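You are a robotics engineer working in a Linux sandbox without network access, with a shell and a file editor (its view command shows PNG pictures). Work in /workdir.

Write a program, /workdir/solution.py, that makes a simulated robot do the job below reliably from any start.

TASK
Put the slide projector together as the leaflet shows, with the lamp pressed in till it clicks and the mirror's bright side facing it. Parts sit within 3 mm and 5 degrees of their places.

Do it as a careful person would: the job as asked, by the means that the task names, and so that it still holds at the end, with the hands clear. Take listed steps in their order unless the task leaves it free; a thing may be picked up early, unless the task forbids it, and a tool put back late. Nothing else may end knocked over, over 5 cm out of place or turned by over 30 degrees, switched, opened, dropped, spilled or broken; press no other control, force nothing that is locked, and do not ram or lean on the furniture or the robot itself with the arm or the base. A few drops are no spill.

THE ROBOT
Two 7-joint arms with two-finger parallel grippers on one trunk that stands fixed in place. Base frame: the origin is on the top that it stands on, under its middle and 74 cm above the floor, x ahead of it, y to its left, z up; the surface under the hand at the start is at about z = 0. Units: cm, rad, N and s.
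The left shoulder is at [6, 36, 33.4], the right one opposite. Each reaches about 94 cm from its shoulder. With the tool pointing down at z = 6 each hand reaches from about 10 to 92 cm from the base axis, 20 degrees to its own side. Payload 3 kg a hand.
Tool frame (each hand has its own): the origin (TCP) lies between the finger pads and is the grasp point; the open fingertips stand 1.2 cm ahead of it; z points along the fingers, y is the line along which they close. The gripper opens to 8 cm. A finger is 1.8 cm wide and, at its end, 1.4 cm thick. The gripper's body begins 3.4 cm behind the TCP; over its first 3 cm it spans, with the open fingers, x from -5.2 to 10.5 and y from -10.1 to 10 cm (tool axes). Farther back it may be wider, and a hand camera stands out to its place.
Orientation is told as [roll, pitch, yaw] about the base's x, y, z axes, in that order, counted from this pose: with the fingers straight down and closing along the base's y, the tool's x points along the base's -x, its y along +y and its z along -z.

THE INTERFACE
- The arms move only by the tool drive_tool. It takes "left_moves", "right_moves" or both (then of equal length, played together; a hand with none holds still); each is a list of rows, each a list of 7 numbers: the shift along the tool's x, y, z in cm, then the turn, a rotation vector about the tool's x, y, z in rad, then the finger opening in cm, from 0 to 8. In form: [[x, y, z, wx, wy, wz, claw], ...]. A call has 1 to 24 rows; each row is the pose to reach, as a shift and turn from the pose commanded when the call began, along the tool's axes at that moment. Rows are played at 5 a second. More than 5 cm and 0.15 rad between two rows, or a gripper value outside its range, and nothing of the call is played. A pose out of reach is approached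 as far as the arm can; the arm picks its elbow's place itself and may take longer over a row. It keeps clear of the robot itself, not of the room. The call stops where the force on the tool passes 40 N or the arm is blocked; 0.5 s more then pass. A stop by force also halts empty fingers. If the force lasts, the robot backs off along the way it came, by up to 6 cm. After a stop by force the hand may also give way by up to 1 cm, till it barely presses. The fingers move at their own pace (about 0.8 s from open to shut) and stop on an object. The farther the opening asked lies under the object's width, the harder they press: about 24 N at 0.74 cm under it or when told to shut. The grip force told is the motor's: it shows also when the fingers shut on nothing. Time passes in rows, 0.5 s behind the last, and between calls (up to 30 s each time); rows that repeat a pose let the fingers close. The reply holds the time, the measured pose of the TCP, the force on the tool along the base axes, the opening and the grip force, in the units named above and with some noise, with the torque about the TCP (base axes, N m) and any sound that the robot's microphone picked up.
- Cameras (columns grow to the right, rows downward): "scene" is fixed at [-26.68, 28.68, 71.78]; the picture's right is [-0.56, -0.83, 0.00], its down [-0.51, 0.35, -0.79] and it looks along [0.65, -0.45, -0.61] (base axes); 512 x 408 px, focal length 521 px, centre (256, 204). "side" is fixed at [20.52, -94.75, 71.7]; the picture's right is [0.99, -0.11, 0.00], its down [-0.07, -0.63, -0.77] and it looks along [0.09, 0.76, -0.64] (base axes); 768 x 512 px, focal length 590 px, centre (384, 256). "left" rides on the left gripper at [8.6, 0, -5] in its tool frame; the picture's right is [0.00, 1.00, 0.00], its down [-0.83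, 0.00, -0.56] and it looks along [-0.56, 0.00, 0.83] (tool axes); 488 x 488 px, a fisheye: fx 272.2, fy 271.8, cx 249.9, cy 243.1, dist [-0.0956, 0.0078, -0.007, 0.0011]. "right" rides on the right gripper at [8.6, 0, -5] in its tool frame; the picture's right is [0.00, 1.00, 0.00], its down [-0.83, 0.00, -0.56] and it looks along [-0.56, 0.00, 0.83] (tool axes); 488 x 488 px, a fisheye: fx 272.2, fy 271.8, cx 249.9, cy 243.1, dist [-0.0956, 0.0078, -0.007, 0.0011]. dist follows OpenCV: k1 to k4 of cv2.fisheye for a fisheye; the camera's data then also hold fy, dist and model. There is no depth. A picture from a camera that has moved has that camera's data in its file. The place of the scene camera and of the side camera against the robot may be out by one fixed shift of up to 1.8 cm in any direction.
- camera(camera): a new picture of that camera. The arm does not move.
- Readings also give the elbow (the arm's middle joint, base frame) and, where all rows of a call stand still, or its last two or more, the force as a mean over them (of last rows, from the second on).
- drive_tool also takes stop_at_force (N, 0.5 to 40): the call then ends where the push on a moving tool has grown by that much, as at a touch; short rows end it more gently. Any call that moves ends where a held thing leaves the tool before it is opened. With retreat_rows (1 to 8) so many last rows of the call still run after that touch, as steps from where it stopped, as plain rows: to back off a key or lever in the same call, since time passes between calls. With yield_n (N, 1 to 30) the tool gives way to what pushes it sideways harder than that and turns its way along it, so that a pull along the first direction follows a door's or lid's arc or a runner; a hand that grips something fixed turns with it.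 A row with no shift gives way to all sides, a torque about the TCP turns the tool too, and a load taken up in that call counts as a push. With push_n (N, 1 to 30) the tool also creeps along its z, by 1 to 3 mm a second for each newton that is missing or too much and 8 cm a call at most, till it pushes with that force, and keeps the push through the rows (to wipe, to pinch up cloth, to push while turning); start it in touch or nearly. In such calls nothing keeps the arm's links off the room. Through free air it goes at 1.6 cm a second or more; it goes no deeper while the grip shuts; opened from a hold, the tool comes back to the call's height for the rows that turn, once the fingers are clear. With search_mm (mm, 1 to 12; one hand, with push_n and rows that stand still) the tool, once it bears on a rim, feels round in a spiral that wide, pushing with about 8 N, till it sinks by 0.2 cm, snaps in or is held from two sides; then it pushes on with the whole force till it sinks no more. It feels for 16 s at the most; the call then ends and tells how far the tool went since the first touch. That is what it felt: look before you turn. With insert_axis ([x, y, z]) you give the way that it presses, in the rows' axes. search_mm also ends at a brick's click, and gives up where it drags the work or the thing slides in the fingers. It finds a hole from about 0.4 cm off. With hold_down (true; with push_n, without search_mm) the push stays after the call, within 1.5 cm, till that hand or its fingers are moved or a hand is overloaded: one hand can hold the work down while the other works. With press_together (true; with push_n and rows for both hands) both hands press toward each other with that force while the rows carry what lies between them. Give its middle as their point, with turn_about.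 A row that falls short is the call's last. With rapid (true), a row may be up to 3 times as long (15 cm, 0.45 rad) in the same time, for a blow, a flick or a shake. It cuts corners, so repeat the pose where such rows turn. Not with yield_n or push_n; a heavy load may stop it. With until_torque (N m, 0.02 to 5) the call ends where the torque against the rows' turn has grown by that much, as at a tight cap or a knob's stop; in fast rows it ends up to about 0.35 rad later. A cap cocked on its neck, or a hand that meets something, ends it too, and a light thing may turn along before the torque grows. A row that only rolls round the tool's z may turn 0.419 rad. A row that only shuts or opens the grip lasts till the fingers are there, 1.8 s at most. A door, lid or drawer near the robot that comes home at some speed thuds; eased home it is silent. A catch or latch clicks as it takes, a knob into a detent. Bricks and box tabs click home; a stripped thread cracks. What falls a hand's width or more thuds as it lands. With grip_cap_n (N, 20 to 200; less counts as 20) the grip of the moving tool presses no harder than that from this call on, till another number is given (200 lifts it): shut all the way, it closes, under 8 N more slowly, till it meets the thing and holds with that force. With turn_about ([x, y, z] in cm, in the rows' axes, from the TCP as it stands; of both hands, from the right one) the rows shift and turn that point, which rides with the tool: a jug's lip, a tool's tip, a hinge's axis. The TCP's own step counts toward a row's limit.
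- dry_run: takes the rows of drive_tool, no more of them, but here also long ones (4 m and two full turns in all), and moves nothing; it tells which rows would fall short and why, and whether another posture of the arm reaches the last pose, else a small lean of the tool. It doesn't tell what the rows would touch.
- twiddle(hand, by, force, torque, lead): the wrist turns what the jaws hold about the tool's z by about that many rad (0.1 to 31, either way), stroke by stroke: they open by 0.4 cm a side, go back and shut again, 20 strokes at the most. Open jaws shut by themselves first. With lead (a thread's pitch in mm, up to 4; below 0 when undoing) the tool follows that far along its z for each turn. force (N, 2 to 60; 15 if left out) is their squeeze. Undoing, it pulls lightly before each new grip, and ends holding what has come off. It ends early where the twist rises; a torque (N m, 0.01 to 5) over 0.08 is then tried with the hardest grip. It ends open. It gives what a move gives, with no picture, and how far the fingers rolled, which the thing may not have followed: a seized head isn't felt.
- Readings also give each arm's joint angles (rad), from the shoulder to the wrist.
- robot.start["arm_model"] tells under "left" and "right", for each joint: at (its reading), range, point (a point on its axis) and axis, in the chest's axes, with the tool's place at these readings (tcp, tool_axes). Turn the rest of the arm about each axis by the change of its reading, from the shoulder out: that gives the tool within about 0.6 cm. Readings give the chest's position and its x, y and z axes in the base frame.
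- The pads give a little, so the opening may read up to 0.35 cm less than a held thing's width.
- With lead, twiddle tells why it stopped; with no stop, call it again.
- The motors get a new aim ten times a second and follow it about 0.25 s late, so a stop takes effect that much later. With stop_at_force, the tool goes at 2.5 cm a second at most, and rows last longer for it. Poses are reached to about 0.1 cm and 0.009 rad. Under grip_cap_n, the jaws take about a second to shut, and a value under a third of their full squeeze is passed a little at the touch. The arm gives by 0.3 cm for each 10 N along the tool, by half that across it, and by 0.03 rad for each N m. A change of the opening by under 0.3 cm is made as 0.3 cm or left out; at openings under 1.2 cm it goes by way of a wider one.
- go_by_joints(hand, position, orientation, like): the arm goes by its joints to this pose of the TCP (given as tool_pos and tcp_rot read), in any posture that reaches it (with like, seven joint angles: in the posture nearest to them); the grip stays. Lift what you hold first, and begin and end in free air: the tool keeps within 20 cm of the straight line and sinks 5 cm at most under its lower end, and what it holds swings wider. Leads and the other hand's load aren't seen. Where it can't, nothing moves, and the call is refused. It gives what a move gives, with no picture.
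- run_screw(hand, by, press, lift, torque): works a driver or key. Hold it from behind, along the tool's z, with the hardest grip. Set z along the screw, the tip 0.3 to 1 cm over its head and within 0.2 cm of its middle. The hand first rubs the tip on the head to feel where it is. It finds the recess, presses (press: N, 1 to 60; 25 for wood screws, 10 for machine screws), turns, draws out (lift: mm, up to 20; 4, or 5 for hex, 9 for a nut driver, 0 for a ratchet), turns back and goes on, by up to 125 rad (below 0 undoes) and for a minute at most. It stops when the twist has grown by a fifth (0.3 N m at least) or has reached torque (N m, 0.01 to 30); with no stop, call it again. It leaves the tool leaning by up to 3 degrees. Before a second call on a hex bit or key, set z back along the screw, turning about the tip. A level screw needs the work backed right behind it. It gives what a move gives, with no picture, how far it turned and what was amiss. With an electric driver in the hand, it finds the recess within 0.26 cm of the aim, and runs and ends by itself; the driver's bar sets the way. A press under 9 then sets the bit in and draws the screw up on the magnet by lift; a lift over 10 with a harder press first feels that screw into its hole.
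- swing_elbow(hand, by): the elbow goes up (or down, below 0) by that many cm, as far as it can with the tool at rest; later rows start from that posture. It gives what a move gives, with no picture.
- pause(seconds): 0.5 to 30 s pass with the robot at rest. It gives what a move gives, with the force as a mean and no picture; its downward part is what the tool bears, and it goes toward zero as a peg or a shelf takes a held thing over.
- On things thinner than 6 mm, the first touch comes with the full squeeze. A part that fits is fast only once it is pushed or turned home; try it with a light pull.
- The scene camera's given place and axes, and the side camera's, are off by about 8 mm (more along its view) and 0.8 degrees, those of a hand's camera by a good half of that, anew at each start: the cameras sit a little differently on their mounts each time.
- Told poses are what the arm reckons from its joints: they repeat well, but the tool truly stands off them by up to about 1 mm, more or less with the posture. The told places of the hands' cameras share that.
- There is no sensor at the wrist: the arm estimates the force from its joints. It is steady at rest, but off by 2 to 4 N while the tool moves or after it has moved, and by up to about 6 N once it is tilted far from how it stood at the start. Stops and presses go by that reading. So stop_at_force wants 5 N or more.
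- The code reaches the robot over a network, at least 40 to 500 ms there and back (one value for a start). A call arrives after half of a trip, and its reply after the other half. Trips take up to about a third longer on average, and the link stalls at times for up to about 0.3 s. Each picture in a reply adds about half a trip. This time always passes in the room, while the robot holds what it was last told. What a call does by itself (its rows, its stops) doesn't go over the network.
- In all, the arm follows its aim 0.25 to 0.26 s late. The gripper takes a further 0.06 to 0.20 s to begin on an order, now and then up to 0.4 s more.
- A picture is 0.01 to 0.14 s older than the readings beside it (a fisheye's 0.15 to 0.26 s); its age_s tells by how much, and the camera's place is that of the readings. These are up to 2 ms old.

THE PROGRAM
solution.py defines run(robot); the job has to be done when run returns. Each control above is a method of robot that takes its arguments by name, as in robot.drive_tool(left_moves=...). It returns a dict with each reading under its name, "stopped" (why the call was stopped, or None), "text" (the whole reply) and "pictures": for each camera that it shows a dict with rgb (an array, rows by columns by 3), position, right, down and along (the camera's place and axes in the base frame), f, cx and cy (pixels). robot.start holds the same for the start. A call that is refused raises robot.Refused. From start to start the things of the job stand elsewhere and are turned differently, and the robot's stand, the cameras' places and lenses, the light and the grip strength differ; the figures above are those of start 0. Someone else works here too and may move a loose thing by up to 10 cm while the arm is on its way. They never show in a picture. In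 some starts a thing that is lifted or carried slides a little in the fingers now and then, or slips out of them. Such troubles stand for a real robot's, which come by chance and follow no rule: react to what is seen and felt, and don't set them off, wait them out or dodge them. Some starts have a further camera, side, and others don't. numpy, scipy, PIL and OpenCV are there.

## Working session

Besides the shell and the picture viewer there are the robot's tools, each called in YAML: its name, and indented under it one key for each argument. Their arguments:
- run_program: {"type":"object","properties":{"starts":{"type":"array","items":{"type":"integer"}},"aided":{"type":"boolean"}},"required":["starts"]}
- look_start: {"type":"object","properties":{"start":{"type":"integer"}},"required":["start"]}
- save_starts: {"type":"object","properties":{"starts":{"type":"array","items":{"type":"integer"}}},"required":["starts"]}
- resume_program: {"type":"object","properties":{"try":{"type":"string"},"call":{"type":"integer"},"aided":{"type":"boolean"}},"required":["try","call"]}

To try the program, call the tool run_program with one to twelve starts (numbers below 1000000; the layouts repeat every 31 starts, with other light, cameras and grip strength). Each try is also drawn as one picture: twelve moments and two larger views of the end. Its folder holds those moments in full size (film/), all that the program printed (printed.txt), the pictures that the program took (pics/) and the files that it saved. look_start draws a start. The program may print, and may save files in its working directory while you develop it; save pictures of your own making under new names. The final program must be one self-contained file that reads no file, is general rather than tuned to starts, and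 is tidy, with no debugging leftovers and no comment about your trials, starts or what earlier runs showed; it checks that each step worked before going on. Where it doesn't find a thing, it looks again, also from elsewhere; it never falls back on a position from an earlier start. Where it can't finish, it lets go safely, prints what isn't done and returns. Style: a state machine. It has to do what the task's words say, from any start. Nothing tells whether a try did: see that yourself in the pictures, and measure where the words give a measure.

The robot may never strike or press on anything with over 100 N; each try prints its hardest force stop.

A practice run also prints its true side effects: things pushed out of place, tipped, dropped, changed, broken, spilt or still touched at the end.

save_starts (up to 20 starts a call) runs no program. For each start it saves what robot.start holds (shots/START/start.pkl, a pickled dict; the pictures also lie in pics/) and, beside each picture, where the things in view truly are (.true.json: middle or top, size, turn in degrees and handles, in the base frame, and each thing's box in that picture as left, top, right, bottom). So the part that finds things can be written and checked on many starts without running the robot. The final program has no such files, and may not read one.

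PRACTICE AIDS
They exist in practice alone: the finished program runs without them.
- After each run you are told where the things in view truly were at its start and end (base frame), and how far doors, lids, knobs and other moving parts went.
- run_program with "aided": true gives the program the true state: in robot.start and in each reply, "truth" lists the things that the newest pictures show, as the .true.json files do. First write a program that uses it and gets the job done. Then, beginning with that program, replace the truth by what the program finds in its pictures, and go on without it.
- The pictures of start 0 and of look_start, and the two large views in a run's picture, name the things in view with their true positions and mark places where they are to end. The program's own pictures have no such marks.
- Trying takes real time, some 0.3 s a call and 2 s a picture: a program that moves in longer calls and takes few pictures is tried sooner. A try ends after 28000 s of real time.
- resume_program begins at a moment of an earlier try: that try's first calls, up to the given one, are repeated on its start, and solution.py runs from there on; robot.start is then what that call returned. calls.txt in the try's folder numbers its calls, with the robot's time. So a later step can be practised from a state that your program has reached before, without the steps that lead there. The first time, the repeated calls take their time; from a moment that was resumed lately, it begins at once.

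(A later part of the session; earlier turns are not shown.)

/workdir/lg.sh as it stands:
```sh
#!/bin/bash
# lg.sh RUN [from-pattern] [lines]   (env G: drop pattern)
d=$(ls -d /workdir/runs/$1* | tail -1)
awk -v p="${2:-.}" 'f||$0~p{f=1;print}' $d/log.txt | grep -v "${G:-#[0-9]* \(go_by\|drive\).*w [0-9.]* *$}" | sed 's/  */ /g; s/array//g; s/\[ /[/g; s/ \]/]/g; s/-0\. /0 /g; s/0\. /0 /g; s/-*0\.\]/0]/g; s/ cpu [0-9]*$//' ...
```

```bash
cd /workdir && ls && G=zzzz ./lg.sh 031_start76 "choose hood" 150
```

```text
ba.py
base.py
c1.py
c2.py
c3.py
c4.py
c5.py
c6.py
c7.py
cal0_left.npy
cal0_left2.npy
cal0_right.npy
cam.py
data.py
dev.py
e1.npy
e1.py
e1.txt
e10.py
e11.py
e12.py
e13.py
e14.py
e15.py
e16.py
e17.py
e2.py
e3.py
e4.py
e5.py
e6.py
e7.py
e8.py
e9.py
ed.py
exp1.py
exp2.py
exp3.py
exp4.py
exp5.py
expbase.py
fit.pkl
fitlab.py
kin0.py
lay.pkl
lay.py
lg.sh
lib.py
log.txt
ls_true.py
mk.sh
mounts.pkl
o0.txt
o1.txt
p1.py
p2.py
p3.py
p4.py
p5.py
pics
probe.py
probe_rows.pkl
r1.py
recal.py
rp.py
runs
sheet.py
shots
solution.py
src
src_old1
src_old2
src_old3
src_old4
st.py
st2.py
start0
sts.py
sv.py
t1.py
t10.py
t11.py
t12.py
t2.py
t3.py
t4.py
t5.py
t6.py
t7.py
t8.py
t9.py
tail.py
tail_fake.py
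tail_t.py
tail_x.py
tints.pkl
tints2.pkl
tk.py
top.py
tp.py
unused.py
variants.py
view
xs.py
choose hood
 move hood right relay w 3.4 rough [-3.7 0 5.53] [0 0.78 -0.62] take [25.72 -50.98 10.15] [-0.73 0.25 -0.63] 5.2 put [18.62 -16.65 9.43] [-0.55 -0.55 -0.62] 4.4
approach hood
 #209 go_by r t386 [34.48 -36.77 17.84] F [2. 1. -3.] w 6.59 
 #210 go_by r t388 [25.71 -51. 22.43] F [3. 1. -3.] w 6.59 
 #211 drive r t390 [25.72 -50.99 22.42] F [3. 1. -3.] w 5.2 
 #212 drive r t391 [25.72 -50.98 22.42] F [3. 0 -3.] w 5.2 
 view 33
 follow hood True 0.61 0.61 [27.04 -47.5 4.7] tilt 0.00 moved 0.08 0.01
grasp hood
 #215 drive r t392 [25.81 -51.01 22.58] F [2. 0 -3.] w 5.2 
 #216 drive r t397 [25.84 -51.03 12.25] F [2. -3. -2.] w 5.2 
 #217 drive r t400 [25.85 -51. 10.22] F [3. -1. -1.] w 5.2 
 #218 drive r t402 [25.85 -51. 10.22] F [3. -1. 0] w 3.38 
 #219 drive r t403 [25.82 -51.02 12.25] F [3. 0 -8.] w 3.38 
 #220 drive r t405 [25.84 -51.02 22.49] F [4. -2. -7.] w 3.38 
check_grip hood
 #221 drive r t406 [25.81 -51.01 22.54] F [4. -2. -7.] w 3.38 
 view 34
 held True 0.54 0.54 [-0.05 0.01 0.03 0 0 0]
carry hood
 #223 go_by r t409 [29.36 -31.97 22.38] F [2. -1. -4.] w 3.38 
 #224 go_by r t411 [18.6 -16.66 22.42] F [3. 0 -2.] w 3.38 
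check_grip hood
 #225 drive r t412 [18.58 -16.7 22.45] F [3. 0 -2.] w 3.38 
 view 35
 held True 0.51 0.52 [0.01 0 0.02 0 -0.01 0]
lower hood
 #227 drive r t415 [18.65 -16.63 22.48] F [2. 0 -3.] w 3.38 
 #228 drive r t420 [18.61 -16.63 13.43] F [0 -2. -1.] w 3.38 
 #229 drive r t421 [18.67 -16.67 12.38] F [2. -2. -2.] w 3.38 
 #230 drive r t425 [18.6 -16.69 9.46] F [1. 0 -2.] w 3.38 TOUCH 
 above -0.00 [-0.04 -0.02]
release hood
 #231 drive r t427 [18.63 -16.65 9.46] F [1. 0 -1.] w 4.37 
 #232 drive r t429 [18.62 -16.6 22.43] F [2. 0 -3.] w 4.37 
choose hood
 move hood left final w 7.0 [0 0 2.95] [-0.3 0 -0.96] take [16. -14.03 6.85] [0.21 -0.21 -0.96] 8.0 put [33.66 -15.14 9.25] [0 0.3 -0.96] 8
approach hood
 #233 go_by r t432 [37.25 -65.04 48.17] F [3. 0 -1.] w 4.37 
 #234 go_by l t434 [40.78 -0.55 34.95] F [1. 1. 0] w 6.61 
 #235 go_by l t436 [15.91 -14.01 19.86] F [3. 1. -2.] w 6.61 
 #236 drive l t438 [15.93 -14.01 19.86] F [3. 1. -2.] w 8.0 
 #237 drive l t439 [15.93 -14.01 19.86] F [3. 1. -2.] w 8.0 
 view 36
 follow hood True 0.56 0.56 [15.92 -14.07 3.9] tilt 0.00 moved 0.09 0.00
 follow lens barrel True 0.50 0.49 [19.15 -28.45 2.15] tilt 0.00 moved 0.11 0.01
grasp hood
 #240 drive l t440 [15.93 -14.01 19.86] F [3. 1. -2.] w 8.0 
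 #241 drive l t446 [15.88 -14.1 9.13] F [1. 0 1.] w 8.0 TOUCH 
 #242 drive l t448 [15.91 -14.01 19.81] F [3. 0 -2.] w 8.0 
TROUBLE the hand met something on its way down
recover hood
choose hood
 move hood left final w 7.0 [2. 0 2.95] [0 0 -1.] take [14.5 -12.65 6.85] [0 0 -1.] 8.0 put [33.67 -17.14 9.25] [0 0 -1.] 8
approach hood
 #243 go_by l t451 [15.99 -13.36 19.71] F [1. -1. -1.] w 8.0 
 #244 go_by l t454 [14.48 -12.63 19.87] F [3. -1. 0] w 8.0 
 #245 drive l t455 [14.49 -12.63 19.86] F [3. -1. 0] w 8.0 
 #246 drive l t456 [14.49 -12.63 19.86] F [3. -1. 0] w 8.0 
 view 37
 follow hood False 0.02 0.03 [15.92 -14.07 3.9] tilt 0.00 moved 0.00 0.00
 follow slide carrier True 0.66 0.65 [21.93 5.07 3.8] tilt 0.00 moved 0.04 0.02
 search hood 0.46 (([6.83, -16.61, 3.94]), ([-0.66, 0.75, 0.01])) 1s
 follow hood True 0.56 0.57 [7.06 -16.45 3.9] tilt 0.00 moved 0.28 0.10
TROUBLE it is no longer where it was
recover hood
choose hood
 move hood left final w 7.0 [0 0 2.95] [-0.3 0 -0.96] take [7.06 -16.45 6.85] [0.2 -0.21 -0.96] 8.0 put [33.66 -15.14 9.25] [0 0.3 -0.96] 8
approach hood
 REFUSED go_by_joints it found no way there; nothing moved
 #249 go_by l t461 [11.64 -9.72 17.7] F [1. 0 -1.] w 8.0 
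 REFUSED go_by_joints it found no way there; nothing moved
 REFUSED go_by_joints it found no way there; nothing moved
 #252 drive l t465 [10.52 -8.39 16.78] F [2. -1. 0] w 8.0 
 REFUSED go_by_joints it found no way there; nothing moved
 #254 drive l t467 [9.66 -7.17 16.09] F [0 -2. 0] w 8.0 
 REFUSED go_by_joints it found no way there; nothing moved
 REFUSED go_by_joints it found no way there; nothing moved
 REFUSED go_by_joints it found no way there; nothing moved
 #258 drive l t468 [8.91 -7.29 14.7] F [2. -1. 1.] w 8.0 
 REFUSED go_by_joints it found no way there; nothing moved
 #260 drive l t469 [8.22 -7.64 13.87] F [2. 0 1.] w 8.0 
 REFUSED go_by_joints it found no way there; nothing moved
 REFUSED go_by_joints it found no way there; nothing moved
 #263 drive l t471 [7.43 -7.58 12.41] F [1. -1. 0] w 8.0 
 REFUSED go_by_joints it found no way there; nothing moved
 #265 drive l t472 [7.31 -9.1 13.8] F [1. 0 -1.] w 8.0 
 REFUSED go_by_joints it found no way there; nothing moved
 REFUSED go_by_joints it found no way there; nothing moved
 REFUSED go_by_joints it found no way there; nothing moved
 #269 drive l t474 [6.03 -7.67 10.33] F [2. -2. 4.] w 7.98 
 REFUSED go_by_joints it found no way there; nothing moved
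 #271 drive l t475 [5.97 -8.22 10.25] F [2. 2. 3.] w 7.95 
 REFUSED go_by_joints it found no way there; nothing moved
 REFUSED go_by_joints it found no way there; nothing moved
 #274 drive l t476 [5.96 -8.23 10.24] F [3. 1. 4.] w 7.95 
TROUBLE the left arm was stopped on its way: 
recover hood
 #275 drive l t478 [5.96 -8.25 15.46] F [2. -1. -2.] w 8.0 
choose hood
 move hood left final w 7.0 [0 0 2.95] [-0.3 0 -0.96] take [7.06 -16.45 6.85] [0.2 -0.21 -0.96] 8.0 put [33.66 -15.14 9.25] [0 0.3 -0.96] 8
approach hood
 REFUSED go_by_joints it found no way there; nothing moved
 REFUSED go_by_joints it found no way there; nothing moved
 REFUSED go_by_joints it found no way there; nothing moved
 #279 drive l t481 [5.4 -8.54 14.84] F [3. 0 0] w 8.0 
 REFUSED go_by_joints it found no way there; nothing moved
 #281 drive l t482 [4.95 -9.08 14.65] F [2. 0 0] w 8.0 
 REFUSED go_by_joints it found no way there; nothing moved
 REFUSED go_by_joints it found no way there; nothing moved
 #284 drive l t484 [4.45 -9.51 14.25] F [1. 0 1.] w 8.0 
 REFUSED go_by_joints it found no way there; nothing moved
 #286 drive l t485 [4.36 -10.98 15.14] F [3. 0 -1.] w 8.0 
 REFUSED go_by_joints it found no way there; nothing moved
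 REFUSED go_by_joints it found no way there; nothing moved
 REFUSED go_by_joints it found no way there; nothing moved
 #290 drive l t486 [4.02 -10.92 14.85] F [3. -1. 0] w 8.0 
TROUBLE the left arm was stopped on its way: 
recover hood
choose hood
 move hood left final w 7.0 [0 0 2.95] [-0.3 0 -0.96] take [7.06 -16.45 6.85] [0.2 -0.21 -0.96] 8.0 put [33.66 -15.14 9.25] [0 0.3 -0.96] 8
approach hood
 #291 go_by l t491 [5.34 -8.08 14.61] F [1. -4. 0] w 8.0 
 #292 go_by l t493 [26.57 -5.41 16.77] F [0 -2. -1.] w 8.0 
 #293 go_by l t494 [24.79 -12.5 20.49] F [2. -1. -1.] w 8.0 
 #294 go_by l t496 [33.35 0.46 23.44] F [0 -2. -1.] w 8.0 
 REFUSED go_by_joints it found no way there; nothing moved
 #296 go_by l t498 [24.2 -5.77 18.9] F [1. -1. 0] w 8.0 
 REFUSED go_by_joints it found no way there; nothing moved
 #298 go_by l t499 [18.55 -7.92 16.55] F [2. 0 -1.] w 8.0 
 REFUSED go_by_joints it found no way there; nothing moved
 #300 drive l t500 [12.38 -9.08 14.41] F [2. 0 -1.] w 8.0 
 REFUSED go_by_joints it found no way there; nothing moved
 REFUSED go_by_joints it found no way there; nothing moved
 REFUSED go_by_joints it found no way there; nothing moved
 #304 drive l t502 [11.16 -9.64 14.49] F [2. 0 0] w 8.0 
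 REFUSED go_by_joints it found no way there; nothing moved
 #306 drive l t504 [9.81 -10.29 14.72] F [2. 0 -1.] w 8.0 
 REFUSED go_by_joints it found no way there; nothing moved
 REFUSED go_by_joints it found no way there; nothing moved
 #309 drive l t505 [8.56 -10.11 13.46] F [2. 0 1.] w 8.0 
 REFUSED go_by_joints it found no way there; nothing moved
 #311 drive l t506 [7.39 -11.48 15.58] F [2. 0 -2.] w 8.0 
 REFUSED go_by_joints it found no way there; nothing moved
 REFUSED go_by_joints it found no way there; nothing moved
 REFUSED go_by_joints it found no way there; nothing moved
 #315 drive l t508 [6.88 -11.02 14.34] F [1. 0 0] w 8.0 
 REFUSED go_by_joints it found no way there; nothing moved
 #317 drive l t509 [6.58 -10.84 13.62] F [1. 0 0] w 8.0 
```

```bash
cd /workdir && wc -l src/* && cat src/30_arm.py
```

```text
  169 src/00_head.py
  122 src/10_kin.py
  364 src/20_vision.py
  197 src/25_things.py
  138 src/28_scene.py
  275 src/30_arm.py
  146 src/35_plan.py
  475 src/40_job.py
 1886 total
# --------------------------------------------------------------------------
# Moving an arm
# --------------------------------------------------------------------------

class Trouble(Exception):
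    """A step went wrong; the job looks again and goes on."""


def robot_stand():
    """The mast between the arms, and their feet."""
    solids = [boxes((-5, 5, -5, 5, 0, 7), (-14, 6.8, -3.2, 3.2, 7, 9.5)),
              moved(shift(-0.2, 0, 9) @ turn(EY, -0.22), boxes((-2.2, 2.2, -2, 2, 0, 100)))]
    for y in (-36, 36):
        solids.append(moved(shift(y=y), boxes((-10, 6, -9.6, 9.6, 0, 4), (-8, 12, -6, 6, 0, 12))))
    return joined(solids)


STAND = robot_stand()
# The robot keeps its hands this far from the upright axes of its arms.
POSTS, POST_RADIUS = np.array([(6, y, z) for y in (-36, 36) for z in range(2, 24, 4)], float), 10.2
OPEN_HAND = hand_solid(8)
TABLE = boxes((-50, 120, -130, 80, -10, 0))
# The room around the table is not surveyed, so the arms stay within these bounds.
FENCE = joined([boxes((-90, 130, 47.5, 70, 0, 150), (-90, -34, -130, 70, 0, 150),
                      (-90, 130, -130, -100, 0, 150), (88, 130, -130, 70, 0, 150))])
# Between tasks the hands keep above anything that may stand on the table.
ANY_PART = boxes((-20, 80, -100, 50, -10, 11))
SAFE_HEIGHT = 13.0
# The parts are light, and a part that catches on something then slides in the fingers before harm is done.
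GRIP_FORCE = 25
PARKED = {'left': np.array([0.1, -0.45, 0.25, 2.1, 0.0, 1.45, 0.0]),
          'right': np.array([0.35, -0.7, -0.8, 2.1, -0.45, 1.55, -0.4])}


class Arm:
    """One arm: its readings, its camera, and moves that keep clear of what is known."""

    def __init__(self, robot, side):
        self.robot, self.side = robot, side
        self.chain = Chain(side, robot.start)
        self.other = None
        self.opening = 8.0
        self.held, self.grip = None, None
        self.random = np.random.default_rng(0)
        self.read(robot.start)
        self.aim = self.tool
        camera = robot.start['pictures'][side]
        self.told_mount = inv(self.tool) @ frame(camera['position'], camera['along'], camera['right'])
        self.mount, self.wood = self.told_mount, WOOD

    def read(self, reply):
        get = lambda name: np.array(reply[f'{self.side}_{name}'], float)
        self.tool = pose(get('tool_pos'), Rotation.from_euler('xyz', get('tcp_rot')).as_matrix()) @ TOOL_DOWN
        self.joints, self.force = get('joint angles'), get('wrist_force')
        self.width = float(get('grip_width'))
        self.stopped, self.heard = reply.get('stopped') or '', reply.get('heard') or ''
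        if self.held:
            self.held.pose = self.tool @ self.grip

    def check_held(self):
        if self.width < 0.2 or 'left the tool' in self.stopped:
            raise Trouble('it has slipped out of the fingers')

    # Planning

    def solid(self, opening=None):
        """The hand and its load, in the tool frame."""
        load = [moved(self.grip, self.held.kind.solid)] if self.held else []
        return joined([hand_solid(self.width if opening is None else opening)] + load)

    def in_sight(self):
        """The parts of the robot that may stand in the way of this hand's camera."""
        hand = joined([moved(self.tool, hand_solid(self.width)), moved(self.other.tool, self.other.solid()), STAND])
        balls = np.concatenate([self.chain.balls(self.joints)[:6], self.other.chain.balls(self.other.joints)])
        radii = np.r_[ARM_BALLS[:6, 4], ARM_BALLS[:, 4]]
        return joined([hand, (np.array([pose(ball) for ball in balls]), 0.9 * np.outer(radii, [1, 1, 1]))])

    def room(self, q, obstacles, solid=None, other=None):
        """Clearance of each posture, the other arm parked or as given; with a solid, the hand's too."""
        q = np.atleast_2d(q)
        other = PARKED[self.other.side] if other is None else other
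        balls, others, radii = self.chain.balls(q), self.other.chain.balls(other), ARM_BALLS[:, 4]
        around = joined([obstacles, STAND, TABLE, FENCE, moved(self.other.chain.tool(other), OPEN_HAND)])
        gaps = (point_gaps(balls[:, 7:], around) - radii[7:]).min(1)
        apart = np.linalg.norm(balls[:, 7:, None] - others, axis=-1) - radii[7:, None] - radii
        gaps = np.minimum(gaps, apart.min((1, 2)) - 1)
        apart = np.linalg.norm(balls[:, 17:, None] - balls[:, None, :9], axis=-1) - radii[17:, None] - radii[:9]
        gaps = np.minimum(gaps, apart.min((1, 2)))
        tools = self.chain.tool(q)
        near = np.concatenate([balls[:, :10], np.broadcast_to(others, balls.shape)], 1)
        near = (near - tools[:, None, :3, 3]) @ tools[:, :3, :3]
        gaps = np.minimum(gaps, (point_gaps(near, solid or OPEN_HAND) - np.r_[radii[:10], radii]).min(1) - 2.3)
        return np.minimum(gaps, box_gaps(tools, solid, around)) if solid else gaps

    def strain(self, q, near=None):
        """How awkward postures are: near a limit, twisted, stretched, or far from another."""
        slack = np.minimum(q - self.chain.low, self.chain.high - q)
        cost = (np.maximum(0.4 - slack, 0) ** 2).sum(-1) * 12 + 0.35 * q[..., 2] ** 2 + 0.1 * q[..., 4] ** 2
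        cost += 0.3 * np.maximum(np.abs(q[..., 0]) - 1.3, 0) ** 2 + 4 * np.maximum(1.1 - q[..., 3], 0) ** 2
        return cost if near is None else cost + 0.08 * ((q - near) ** 2).sum(-1)

    def trespass(self, T):
        """The cost of reaching over to the other arm's side."""
        return 0.06 * max(0, -np.sign(self.chain.shoulder[1]) * T[1, 3] - 10)

    def ease(self, T, near=None):
        """The least cost of a tool pose, whatever is in the way."""
        return self.strain(self.chain.postures(T, 80), near).min(initial=math.inf) + self.trespass(T)

    def posture_for(self, T, obstacles, near=None, solid=None):
        """(cost, posture) of the easiest clear posture at a tool pose, or None."""
        q = self.chain.postures(T)
        q = q[(self.chain.slack(q) > 0.06) & (q[:, 3] > 0.75)]
        if not len(q):
            return None
        cost = self.strain(q, near) + self.trespass(T)
        order = np.argsort(cost)
        order = order[np.unique((np.linspace(0, 1, 20) ** 2 * (len(order) - 1)).astype(int))]
        gaps = self.room(q[order], obstacles, solid)
        cost = np.where(gaps > 1.0, cost[order] + 0.4 * np.maximum(3.5 - gaps, 0), np.inf)
        best = np.argmin(cost)
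        return (cost[best], q[order[best]]) if np.isfinite(cost[best]) else None

    def viewpoint(self, target, distance, obstacles, dislike=lambda camera: 0):
        """(cost, posture) that shows a point to the hand's camera from above, or None."""
        options = []
        for yaw, lean, roll, (scale, high) in itertools.product(
                np.arange(14) * math.tau / 14, (-0.15, 0.15, 0.45, 0.75), (0, -0.35, 0.35), ((1, 0.2), (1.35, 0.3))):
            ray = scale * distance * np.array([0, -math.sin(high), math.cos(high)])
            T = pose(target) @ turn(EZ, yaw) @ turn(EY, lean) @ turn(EX, roll) @ TOOL_DOWN
            T = T @ pose(-apply(HAND_CAMERA, ray))
            camera = T @ HAND_CAMERA
            slant = 1 - unit(camera[:3, 3] - target)[2]
            options.append((dislike(camera) + 3 * (scale - 1) + 0.3 * abs(roll) + 3 * slant + (1 + camera[2, 2]), T))

        def weigh(T):
            sight = np.linspace(target, (T @ HAND_CAMERA)[:3, 3], 12)[3:]
            clear = point_gaps(sight, STAND).min() > 1
            return clear and self.posture_for(T, obstacles, self.joints, self.solid())

        return cheapest(options, weigh, lambda T: self.ease(T, self.joints), 10)

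    def route(self, goal, obstacles):
        """Way points in joint space to a posture: straight, in a low arch, or else round about."""
        ends, solid, other = np.array([self.joints, goal]), self.solid(), self.other.joints
        sink = min(0, box_gaps(self.chain.tool(ends), solid, ANY_PART).min() - 2)
        obstacles = joined([obstacles, moved(shift(z=sink), ANY_PART)])
        margin = min(2.0, self.room(ends, obstacles, solid, other).min() - 0.25)

        def reach(a, b):
            """How far the arm gets from one posture toward another."""
            steps = np.linspace(a, b, 2 + int(np.abs(b - a).max() / 0.035))
            for first in range(0, len(steps), 16):
                blocked = np.flatnonzero(self.room(steps[first:first + 16], obstacles, solid, other) <= margin)
                if len(blocked):
                    return steps[max(0, first + blocked[0] - 3)]
            return b

        def free(a, b):
            return reach(a, b) is b

        if free(self.joints, goal):
            return [goal]
        parked = np.append(PARKED[self.side][:6], ends[:, 6].mean())
        arches = ([self.chain.follow(q, [shift(z=rise) @ self.chain.tool(q)]) for q in points]
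                  for rise, points in itertools.product((3, 6, 10, 16), ([ends.mean(0)], ends)))
        arches = ([path[-1] for path in arch] for arch in arches if all(path is not None for path in arch))
        bends = ([q + s * (parked - q)] for s in (0.3, 0.6, 1) for q in np.linspace(*ends, 5)[1:4])
        for points in itertools.chain(arches, bends):
            path = [self.joints, *points, goal]
            if self.chain.slack(np.array(points)).min() > 0.05 and all(map(free, path, path[1:])):
                return path[1:]
        path, short, at = self.detour(goal, reach), [], 0
        while at < len(path) - 1:
            at = next(n for n in range(len(path) - 1, at, -1) if n == at + 1 or free(path[at], path[n]))
            short.append(path[at])
        return short

    def detour(self, goal, reach):
        """Way points found by two random trees that grow toward each other."""
        trees = [[[self.joints]], [[goal]]]
        for k in range(1000):
            aim = self.joints + self.random.uniform() * (goal - self.joints)
            aim = aim + (0.15 + k / 1500) * self.random.uniform(-1, 1, 7) * [1, 1.5, 1, 1.5, 1.5, 1.5, 2]
            aim[:6] += self.random.uniform(0, 0.7) * (PARKED[self.side] - aim)[:6]
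            aim = np.clip(aim, self.chain.low + 0.1, self.chain.high - 0.1)
            for tree in trees[::1 if k % 2 else -1]:
                branch = min(tree, key=lambda branch: np.linalg.norm(branch[-1] - aim))
                aim = reach(branch[-1], aim)
                tree.append([*branch, aim])
            if trees[0][-1][-1] is trees[1][-1][-1]:
                return trees[0][-1] + trees[1][-1][-2::-1]
        raise Trouble(f'the {self.side} arm finds no clear way')

    # Acting

    def travel(self, goal, obstacles):
        """Go by the joints to a posture."""
        for point in self.route(goal, obstacles):
            begin = self.joints
            count = math.ceil((np.abs(point - begin) / [0.9, 0.9, 0.9, 0.9, 1.2, 1.2, 2.4]).max())
            for k in range(1, count + 1):
                self.go_by_joints(begin + (point - begin) * k / count)

    def go_by_joints(self, q, halvings=2):
        """One stretch of a route; a refused one is halved, and in the end driven straight."""
        T = self.chain.tool(q)
        angles = Rotation.from_matrix((T @ TOOL_DOWN)[:3, :3]).as_euler('xyz')
        try:
            self.read(self.robot.go_by_joints(hand=self.side, position=T[:3, 3].tolist(),
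                                              orientation=angles.tolist(), like=q.tolist()))
            self.aim = T
        except self.robot.Refused:
            if halvings:
                for part in ((self.joints + q) / 2, q):
                    self.go_by_joints(part, halvings - 1)
            else:
                self.drive(T)
        if self.stopped or gap(T, self.tool)[0] > 1:
            self.aim = self.tool
            raise Trouble(f'the {self.side} arm was stopped on its way: {self.stopped}')

    def can_drive(self, poses):
        """Whether the robot itself finds the straight way through the poses within reach."""
        rows = [untwist(inv(self.aim) @ T).tolist() + [self.opening] for T in poses]
        return 'would fall short' not in self.robot.dry_run(**{f'{self.side}_moves': rows})['text']

    def drive(self, goal, opening=None, step=3.0, rest=0, give=1.0, **options):
        """Move the tool straight to a pose; tell whether it got there, within the give allowed."""
        if opening is not None:
            self.opening = float(opening)
        while True:
            x = untwist(inv(self.aim) @ goal)
            count = max(1, math.ceil(max(np.linalg.norm(x[:3]) / step, np.linalg.norm(x[3:]) / 0.12)))
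            rows = [(x * min(k, count) / count).tolist() + [self.opening] for k in range(1, count + rest + 1)][:24]
            self.read(self.robot.drive_tool(**{f'{self.side}_moves': rows}, **options))
            self.aim = self.aim @ twist(np.array(rows[-1][:6]))
            if self.stopped or gap(self.aim, self.tool)[0] > give:
                self.aim = self.tool
                return False
            if count <= 24:
                return True

    def set_jaws(self, opening, force=GRIP_FORCE):
        self.drive(self.aim, opening, rest=2, grip_cap_n=force)

    def feel_down(self):
        """Press the load down, feeling round for its seat."""
        self.drive(self.aim, rest=1, push_n=14, search_mm=4, insert_axis=(-self.aim[2, :3]).tolist())
        self.aim = self.tool

    def clearance(self):
        """The height of the lowest point of the hand and its load."""
        return box_gaps(self.tool[None], self.solid(), TABLE, far=100)[0]

    def rise(self):
        """Go straight up to the safe height."""
        if self.clearance() < SAFE_HEIGHT - 1:
            self.drive(shift(z=SAFE_HEIGHT - self.clearance()) @ self.aim, step=1)

    def lay_down(self):
        """Go straight down till the load or the hand touches, let go and rise again."""
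        held, self.held = self.held, None
        self.drive(shift(z=-self.clearance()) @ self.aim, step=0.5, stop_at_force=6)
        held.pose = self.tool @ self.grip
        self.set_jaws(min(8, self.width + 2))
        self.rise()

    def look(self):
        """A picture from the hand's camera, taken at rest."""
        self.drive(self.aim)
        picture = self.robot.camera(camera=self.side)['pictures'][self.side]
        return View(self, picture)
```

```bash
cd /workdir && G=zzzz ./lg.sh 031_start76 "choose hood" 700 | grep -v REFUSED | sed -n 95,330p | cut -c1-170
```

```text
 move hood left final w 7.0 [0 0 2.95] [-0.3 0 -0.96] take [7.06 -16.45 6.85] [0.2 -0.21 -0.96] 8.0 put [33.66 -15.14 9.25] [0 0.3 -0.96] 8
approach hood
 #291 go_by l t491 [5.34 -8.08 14.61] F [1. -4. 0] w 8.0 
 #292 go_by l t493 [26.57 -5.41 16.77] F [0 -2. -1.] w 8.0 
 #293 go_by l t494 [24.79 -12.5 20.49] F [2. -1. -1.] w 8.0 
 #294 go_by l t496 [33.35 0.46 23.44] F [0 -2. -1.] w 8.0 
 #296 go_by l t498 [24.2 -5.77 18.9] F [1. -1. 0] w 8.0 
 #298 go_by l t499 [18.55 -7.92 16.55] F [2. 0 -1.] w 8.0 
 #300 drive l t500 [12.38 -9.08 14.41] F [2. 0 -1.] w 8.0 
 #304 drive l t502 [11.16 -9.64 14.49] F [2. 0 0] w 8.0 
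 #306 drive l t504 [9.81 -10.29 14.72] F [2. 0 -1.] w 8.0 
 #309 drive l t505 [8.56 -10.11 13.46] F [2. 0 1.] w 8.0 
 #311 drive l t506 [7.39 -11.48 15.58] F [2. 0 -2.] w 8.0 
 #315 drive l t508 [6.88 -11.02 14.34] F [1. 0 0] w 8.0 
 #317 drive l t509 [6.58 -10.84 13.62] F [1. 0 0] w 8.0 
 #320 drive l t510 [6. -9.84 11.77] F [2. -2. 0] w 8.0 
 #322 drive l t512 [6.25 -11.2 13.89] F [2. 0 -2.] w 8.0 
 #326 drive l t513 [5.62 -10.17 12.13] F [1. -2. -1.] w 8.0 
TROUBLE the left arm was stopped on its way: 
recover hood
 #327 drive l t514 [5.68 -10.14 15.44] F [1. 0 -3.] w 8.0 
choose hood
 move hood left final w 7.0 [0 0 2.95] [-0.3 0 -0.96] take [7.06 -16.45 6.85] [0.2 -0.21 -0.96] 8.0 put [33.66 -15.14 9.25] [0 0.3 -0.96] 8
approach hood
 #328 go_by l t517 [38.45 -1.5 31.75] F [1. -3. -2.] w 8.0 
 #329 go_by l t519 [21.36 1.89 15.47] F [1. -2. 0] w 8.0 
 #331 go_by l t521 [14.23 -6.18 15.45] F [3. 0 -1.] w 8.0 
 #334 drive l t523 [9.85 -9.54 15.59] F [0 -1. -1.] w 8.0 
 #336 drive l t525 [5.08 -12.36 15.8] F [2. 0 0] w 8.0 
 #340 drive l t527 [4.44 -11.21 13.42] F [1. 0 1.] w 8.0 
 #342 drive l t528 [4.4 -10.46 11.93] F [1. 0 0] w 8.0 
 #345 drive l t530 [4.4 -10.46 11.94] F [1. 0 0] w 8.0 
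TROUBLE the left arm was stopped on its way: 
recover hood
 #346 drive l t531 [4.35 -10.41 15.33] F [2. 1. -1.] w 8.0 
choose hood
 move hood left final w 7.0 [0 0 2.95] [-0.3 0 -0.96] take [7.06 -16.45 6.85] [0.2 -0.21 -0.96] 8.0 put [33.66 -15.14 9.25] [0 0.3 -0.96] 8
approach hood
 #349 go_by l t534 [4.7 -9.48 15.7] F [0 -1. 0] w 8.0 
 #351 drive l t535 [4.71 -8.67 16.4] F [1. -1. -1.] w 8.0 
 #354 drive l t536 [4.44 -7.68 17.35] F [2. -2. -2.] w 8.0 
 #356 drive l t538 [3.94 -7.24 18.7] F [2. -1. -2.] w 8.0 
 #357 go_by l t540 [24.19 -2.24 17.46] F [0 -3. 1.] w 8.0 
 #358 go_by l t542 [28.5 -2.74 19.48] F [0 -2. -1.] w 8.0 
 #359 go_by l t544 [15.22 -5.45 18.5] F [2. 0 -2.] w 8.0 
 #362 go_by l t545 [12.97 -7.67 18.37] F [2. 0 -1.] w 8.0 
 #364 drive l t547 [10.5 -9.86 18.29] F [2. 0 -2.] w 8.0 
 #367 drive l t548 [10.52 -9.84 18.3] F [2. 0 -1.] w 8.0 
TROUBLE the left arm was stopped on its way: 
recover hood
choose hood
 move hood left final w 7.0 [0 0 2.95] [-0.3 0 -0.96] take [7.06 -16.45 6.85] [0.2 -0.21 -0.96] 8.0 put [33.66 -15.14 9.25] [0 0.3 -0.96] 8
approach hood
 #368 go_by l t550 [14.2 -7.62 13.72] F [0 0 0] w 8.0 
 #371 go_by l t551 [12.01 -9.47 15.05] F [2. 0 -1.] w 8.0 
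 #373 drive l t553 [9.71 -11.24 16.41] F [2. 1. -2.] w 8.0 
 #376 drive l t555 [7.35 -12.73 17.83] F [2. 0 -1.] w 8.0 
 #378 drive l t557 [4.76 -14.11 19.35] F [2. -1. -1.] w 8.0 
 #379 drive l t558 [4.81 -14.11 19.33] F [2. 0 -1.] w 8.0 
 #380 drive l t559 [4.81 -14.11 19.33] F [2. 0 -1.] w 8.0 
 view 38
 follow hood True 0.50 0.50 [6.71 -16.58 3.9] tilt 0.00 moved 0.38 0.02
grasp hood
 #383 drive l t561 [4.47 -14.26 19.32] F [1. 0 -2.] w 8.0 
 #384 drive l t566 [6.72 -16.54 8.87] F [1. -1. 0] w 8.0 
 #385 drive l t568 [6.75 -16.54 6.88] F [2. -1. 1.] w 8.0 
 #386 drive l t570 [6.76 -16.53 6.89] F [2. -1. 1.] w 6.96 
 #387 drive l t572 [6.75 -16.59 8.87] F [3. -1. -3.] w 6.96 
 #388 drive l t574 [4.44 -14.13 19.33] F [2. -1. -3.] w 6.96 
check_grip hood
 #389 drive l t574 [4.46 -14.16 19.32] F [2. -1. -3.] w 6.96 
 view 39
 held True 0.40 0.40 [-0.03 0.06 -0.07 0 0 0]
carry hood
TROUBLE the left arm finds no clear way
recover hood
 #391 drive l t585 [4.46 -14.16 19.32] F [2. -1. -3.] w 6.96 
check_grip hood
 #392 drive l t586 [4.46 -14.16 19.32] F [2. -1. -3.] w 6.96 
 view 40
 held True 0.41 0.41 [0 0.01 -0.01 0 0 0]
carry hood
TROUBLE the left arm finds no clear way
recover hood
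 #394 drive l t598 [4.46 -14.16 19.32] F [2. -1. -3.] w 6.96 
check_grip hood
 #395 drive l t599 [4.46 -14.16 19.32] F [2. 0 -3.] w 6.96 
 view 41
 held True 0.41 0.41 [0 0 0 0 0 0]
carry hood
TROUBLE the left arm finds no clear way
recover hood
 #397 drive l t611 [4.46 -14.16 19.32] F [2. -1. -3.] w 6.96 
check_grip hood
 #398 drive l t612 [4.46 -14.16 19.32] F [2. -1. -3.] w 6.96 
 view 42
 held True 0.41 0.41 [0 0 0 0 0 0]
carry hood
TROUBLE the left arm finds no clear way
recover hood
 #400 drive l t623 [4.46 -14.16 19.32] F [2. -1. -3.] w 6.96 
check_grip hood
 #401 drive l t624 [4.46 -14.16 19.32] F [2. 0 -3.] w 6.96 
 view 43
 held True 0.40 0.41 [0 0 0 0 0 0]
carry hood
TROUBLE the left arm finds no clear way
recover hood
 #403 drive l t635 [4.46 -14.16 19.32] F [2. 0 -3.] w 6.96 
check_grip hood
 #404 drive l t636 [4.46 -14.16 19.32] F [2. 0 -3.] w 6.96 
 view 44
 held True 0.41 0.41 [0 0 0 0 0 0]
carry hood
TROUBLE the left arm finds no clear way
recover hood
 #406 drive l t647 [4.46 -14.16 19.32] F [2. 0 -3.] w 6.96 
check_grip hood
 #407 drive l t648 [4.46 -14.16 19.32] F [2. 0 -3.] w 6.96 
 view 45
 held True 0.41 0.42 [0 0 0 0 0 0]
carry hood
TROUBLE the left arm finds no clear way
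recover hood
 #409 drive l t660 [4.46 -14.16 19.32] F [2. 0 -3.] w 6.96 
check_grip hood
 #410 drive l t661 [4.46 -14.16 19.32] F [2. 0 -3.] w 6.96 
 view 46
 held True 0.41 0.42 [0 0 0 0 0 0]
carry hood
TROUBLE the left arm finds no clear way
recover hood
 #412 drive l t672 [4.46 -14.16 19.32] F [2. 0 -3.] w 6.96 
check_grip hood
 #413 drive l t673 [4.46 -14.16 19.32] F [2. 0 -3.] w 6.96 
 view 47
 held True 0.41 0.41 [0 0 0 0 0 0]
carry hood
TROUBLE the left arm finds no clear way
recover hood
 #415 drive l t684 [4.46 -14.16 19.32] F [2. 0 -3.] w 6.96 
check_grip hood
 #416 drive l t685 [4.46 -14.16 19.32] F [2. 0 -3.] w 6.96 
 view 48
 held True 0.41 0.41 [0 0 0 0 0 0]
carry hood
TROUBLE the left arm finds no clear way
recover hood
 #418 drive l t697 [4.46 -14.16 19.32] F [2. 0 -3.] w 6.96 
check_grip hood
 #419 drive l t698 [4.46 -14.16 19.32] F [2. 0 -3.] w 6.96 
 view 49
set_down hood
TROUBLE the left arm finds no clear way
recover hood
 #421 drive l t707 [4.46 -14.16 19.32] F [2. 0 -3.] w 6.96 
check_grip hood
 #422 drive l t708 [4.46 -14.16 19.32] F [2. 0 -3.] w 6.96 
 view 50
set_down hood
TROUBLE the left arm finds no clear way
recover hood
 #424 drive l t718 [4.46 -14.16 19.32] F [2. 0 -3.] w 6.96 
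check_grip hood
 #425 drive l t719 [4.46 -14.16 19.32] F [2. 0 -3.] w 6.96 
 view 51
set_down hood
TROUBLE the left arm finds no clear way
recover hood
 #427 drive l t729 [4.46 -14.16 19.32] F [2. 0 -3.] w 6.96 
check_grip hood
 #428 drive l t730 [4.46 -14.16 19.32] F [2. 0 -3.] w 6.96 
 view 52
set_down hood
TROUBLE the left arm finds no clear way
recover hood
 #430 drive l t739 [4.46 -14.16 19.32] F [2. 0 -3.] w 6.96 
check_grip hood
 #431 drive l t740 [4.46 -14.16 19.32] F [2. 0 -3.] w 6.96 
 view 53
set_down hood
TROUBLE the left arm finds no clear way
recover hood
 #433 drive l t750 [4.46 -14.16 19.32] F [2. 0 -3.] w 6.96 
check_grip hood
 #434 drive l t751 [4.46 -14.16 19.32] F [2. 0 -3.] w 6.96 
 view 54
set_down hood
TROUBLE the left arm finds no clear way
recover hood
 #436 drive l t761 [4.46 -14.16 19.32] F [2. 0 -3.] w 6.96 
check_grip hood
 #437 drive l t762 [4.46 -14.16 19.32] F [2. 0 -3.] w 6.96 
 view 55
set_down hood
TROUBLE the left arm finds no clear way
recover hood
 #439 drive l t772 [4.46 -14.16 19.32] F [2. 0 -3.] w 6.96 
check_grip hood
 #440 drive l t773 [4.46 -14.16 19.32] F [2. 0 -3.] w 6.96 
 view 56
set_down hood
TROUBLE the left arm finds no clear way
recover hood
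 #442 drive l t783 [4.46 -14.16 19.32] F [2. 0 -3.] w 6.96 
check_grip hood
 #443 drive l t784 [4.46 -14.16 19.32] F [2. 0 -3.] w 6.96 
 view 57
set_down hood
TROUBLE the left arm finds no clear way
recover hood
 #445 drive l t794 [4.46 -14.16 19.32] F [2. 0 -3.] w 6.96 
check_grip hood
 #446 drive l t795 [4.46 -14.16 19.32] F [2. 0 -3.] w 6.96 
 view 58
set_down hood
TROUBLE the left arm finds no clear way
recover hood
 #448 drive l t805 [4.46 -14.16 19.32] F [2. 0 -3.] w 6.96 
check_grip hood
 #449 drive l t806 [4.46 -14.16 19.32] F [2. 0 -3.] w 6.96 
 view 59
set_down hood
TROUBLE the left arm finds no clear way
recover hood
 #451 drive l t817 [4.46 -14.16 19.32] F [2. 0 -3.] w 6.96 
check_grip hood
 #452 drive l t818 [4.46 -14.16 19.32] F [2. 0 -3.] w 6.96 
 view 60
set_down hood
TROUBLE the left arm finds no clear way
recover hood
 #454 drive l t828 [4.46 -14.16 19.32] F [2. 0 -3.] w 6.96 
check_grip hood
 #455 drive l t829 [4.46 -14.16 19.32] F [1. 0 -3.] w 6.96 
 view 61
```

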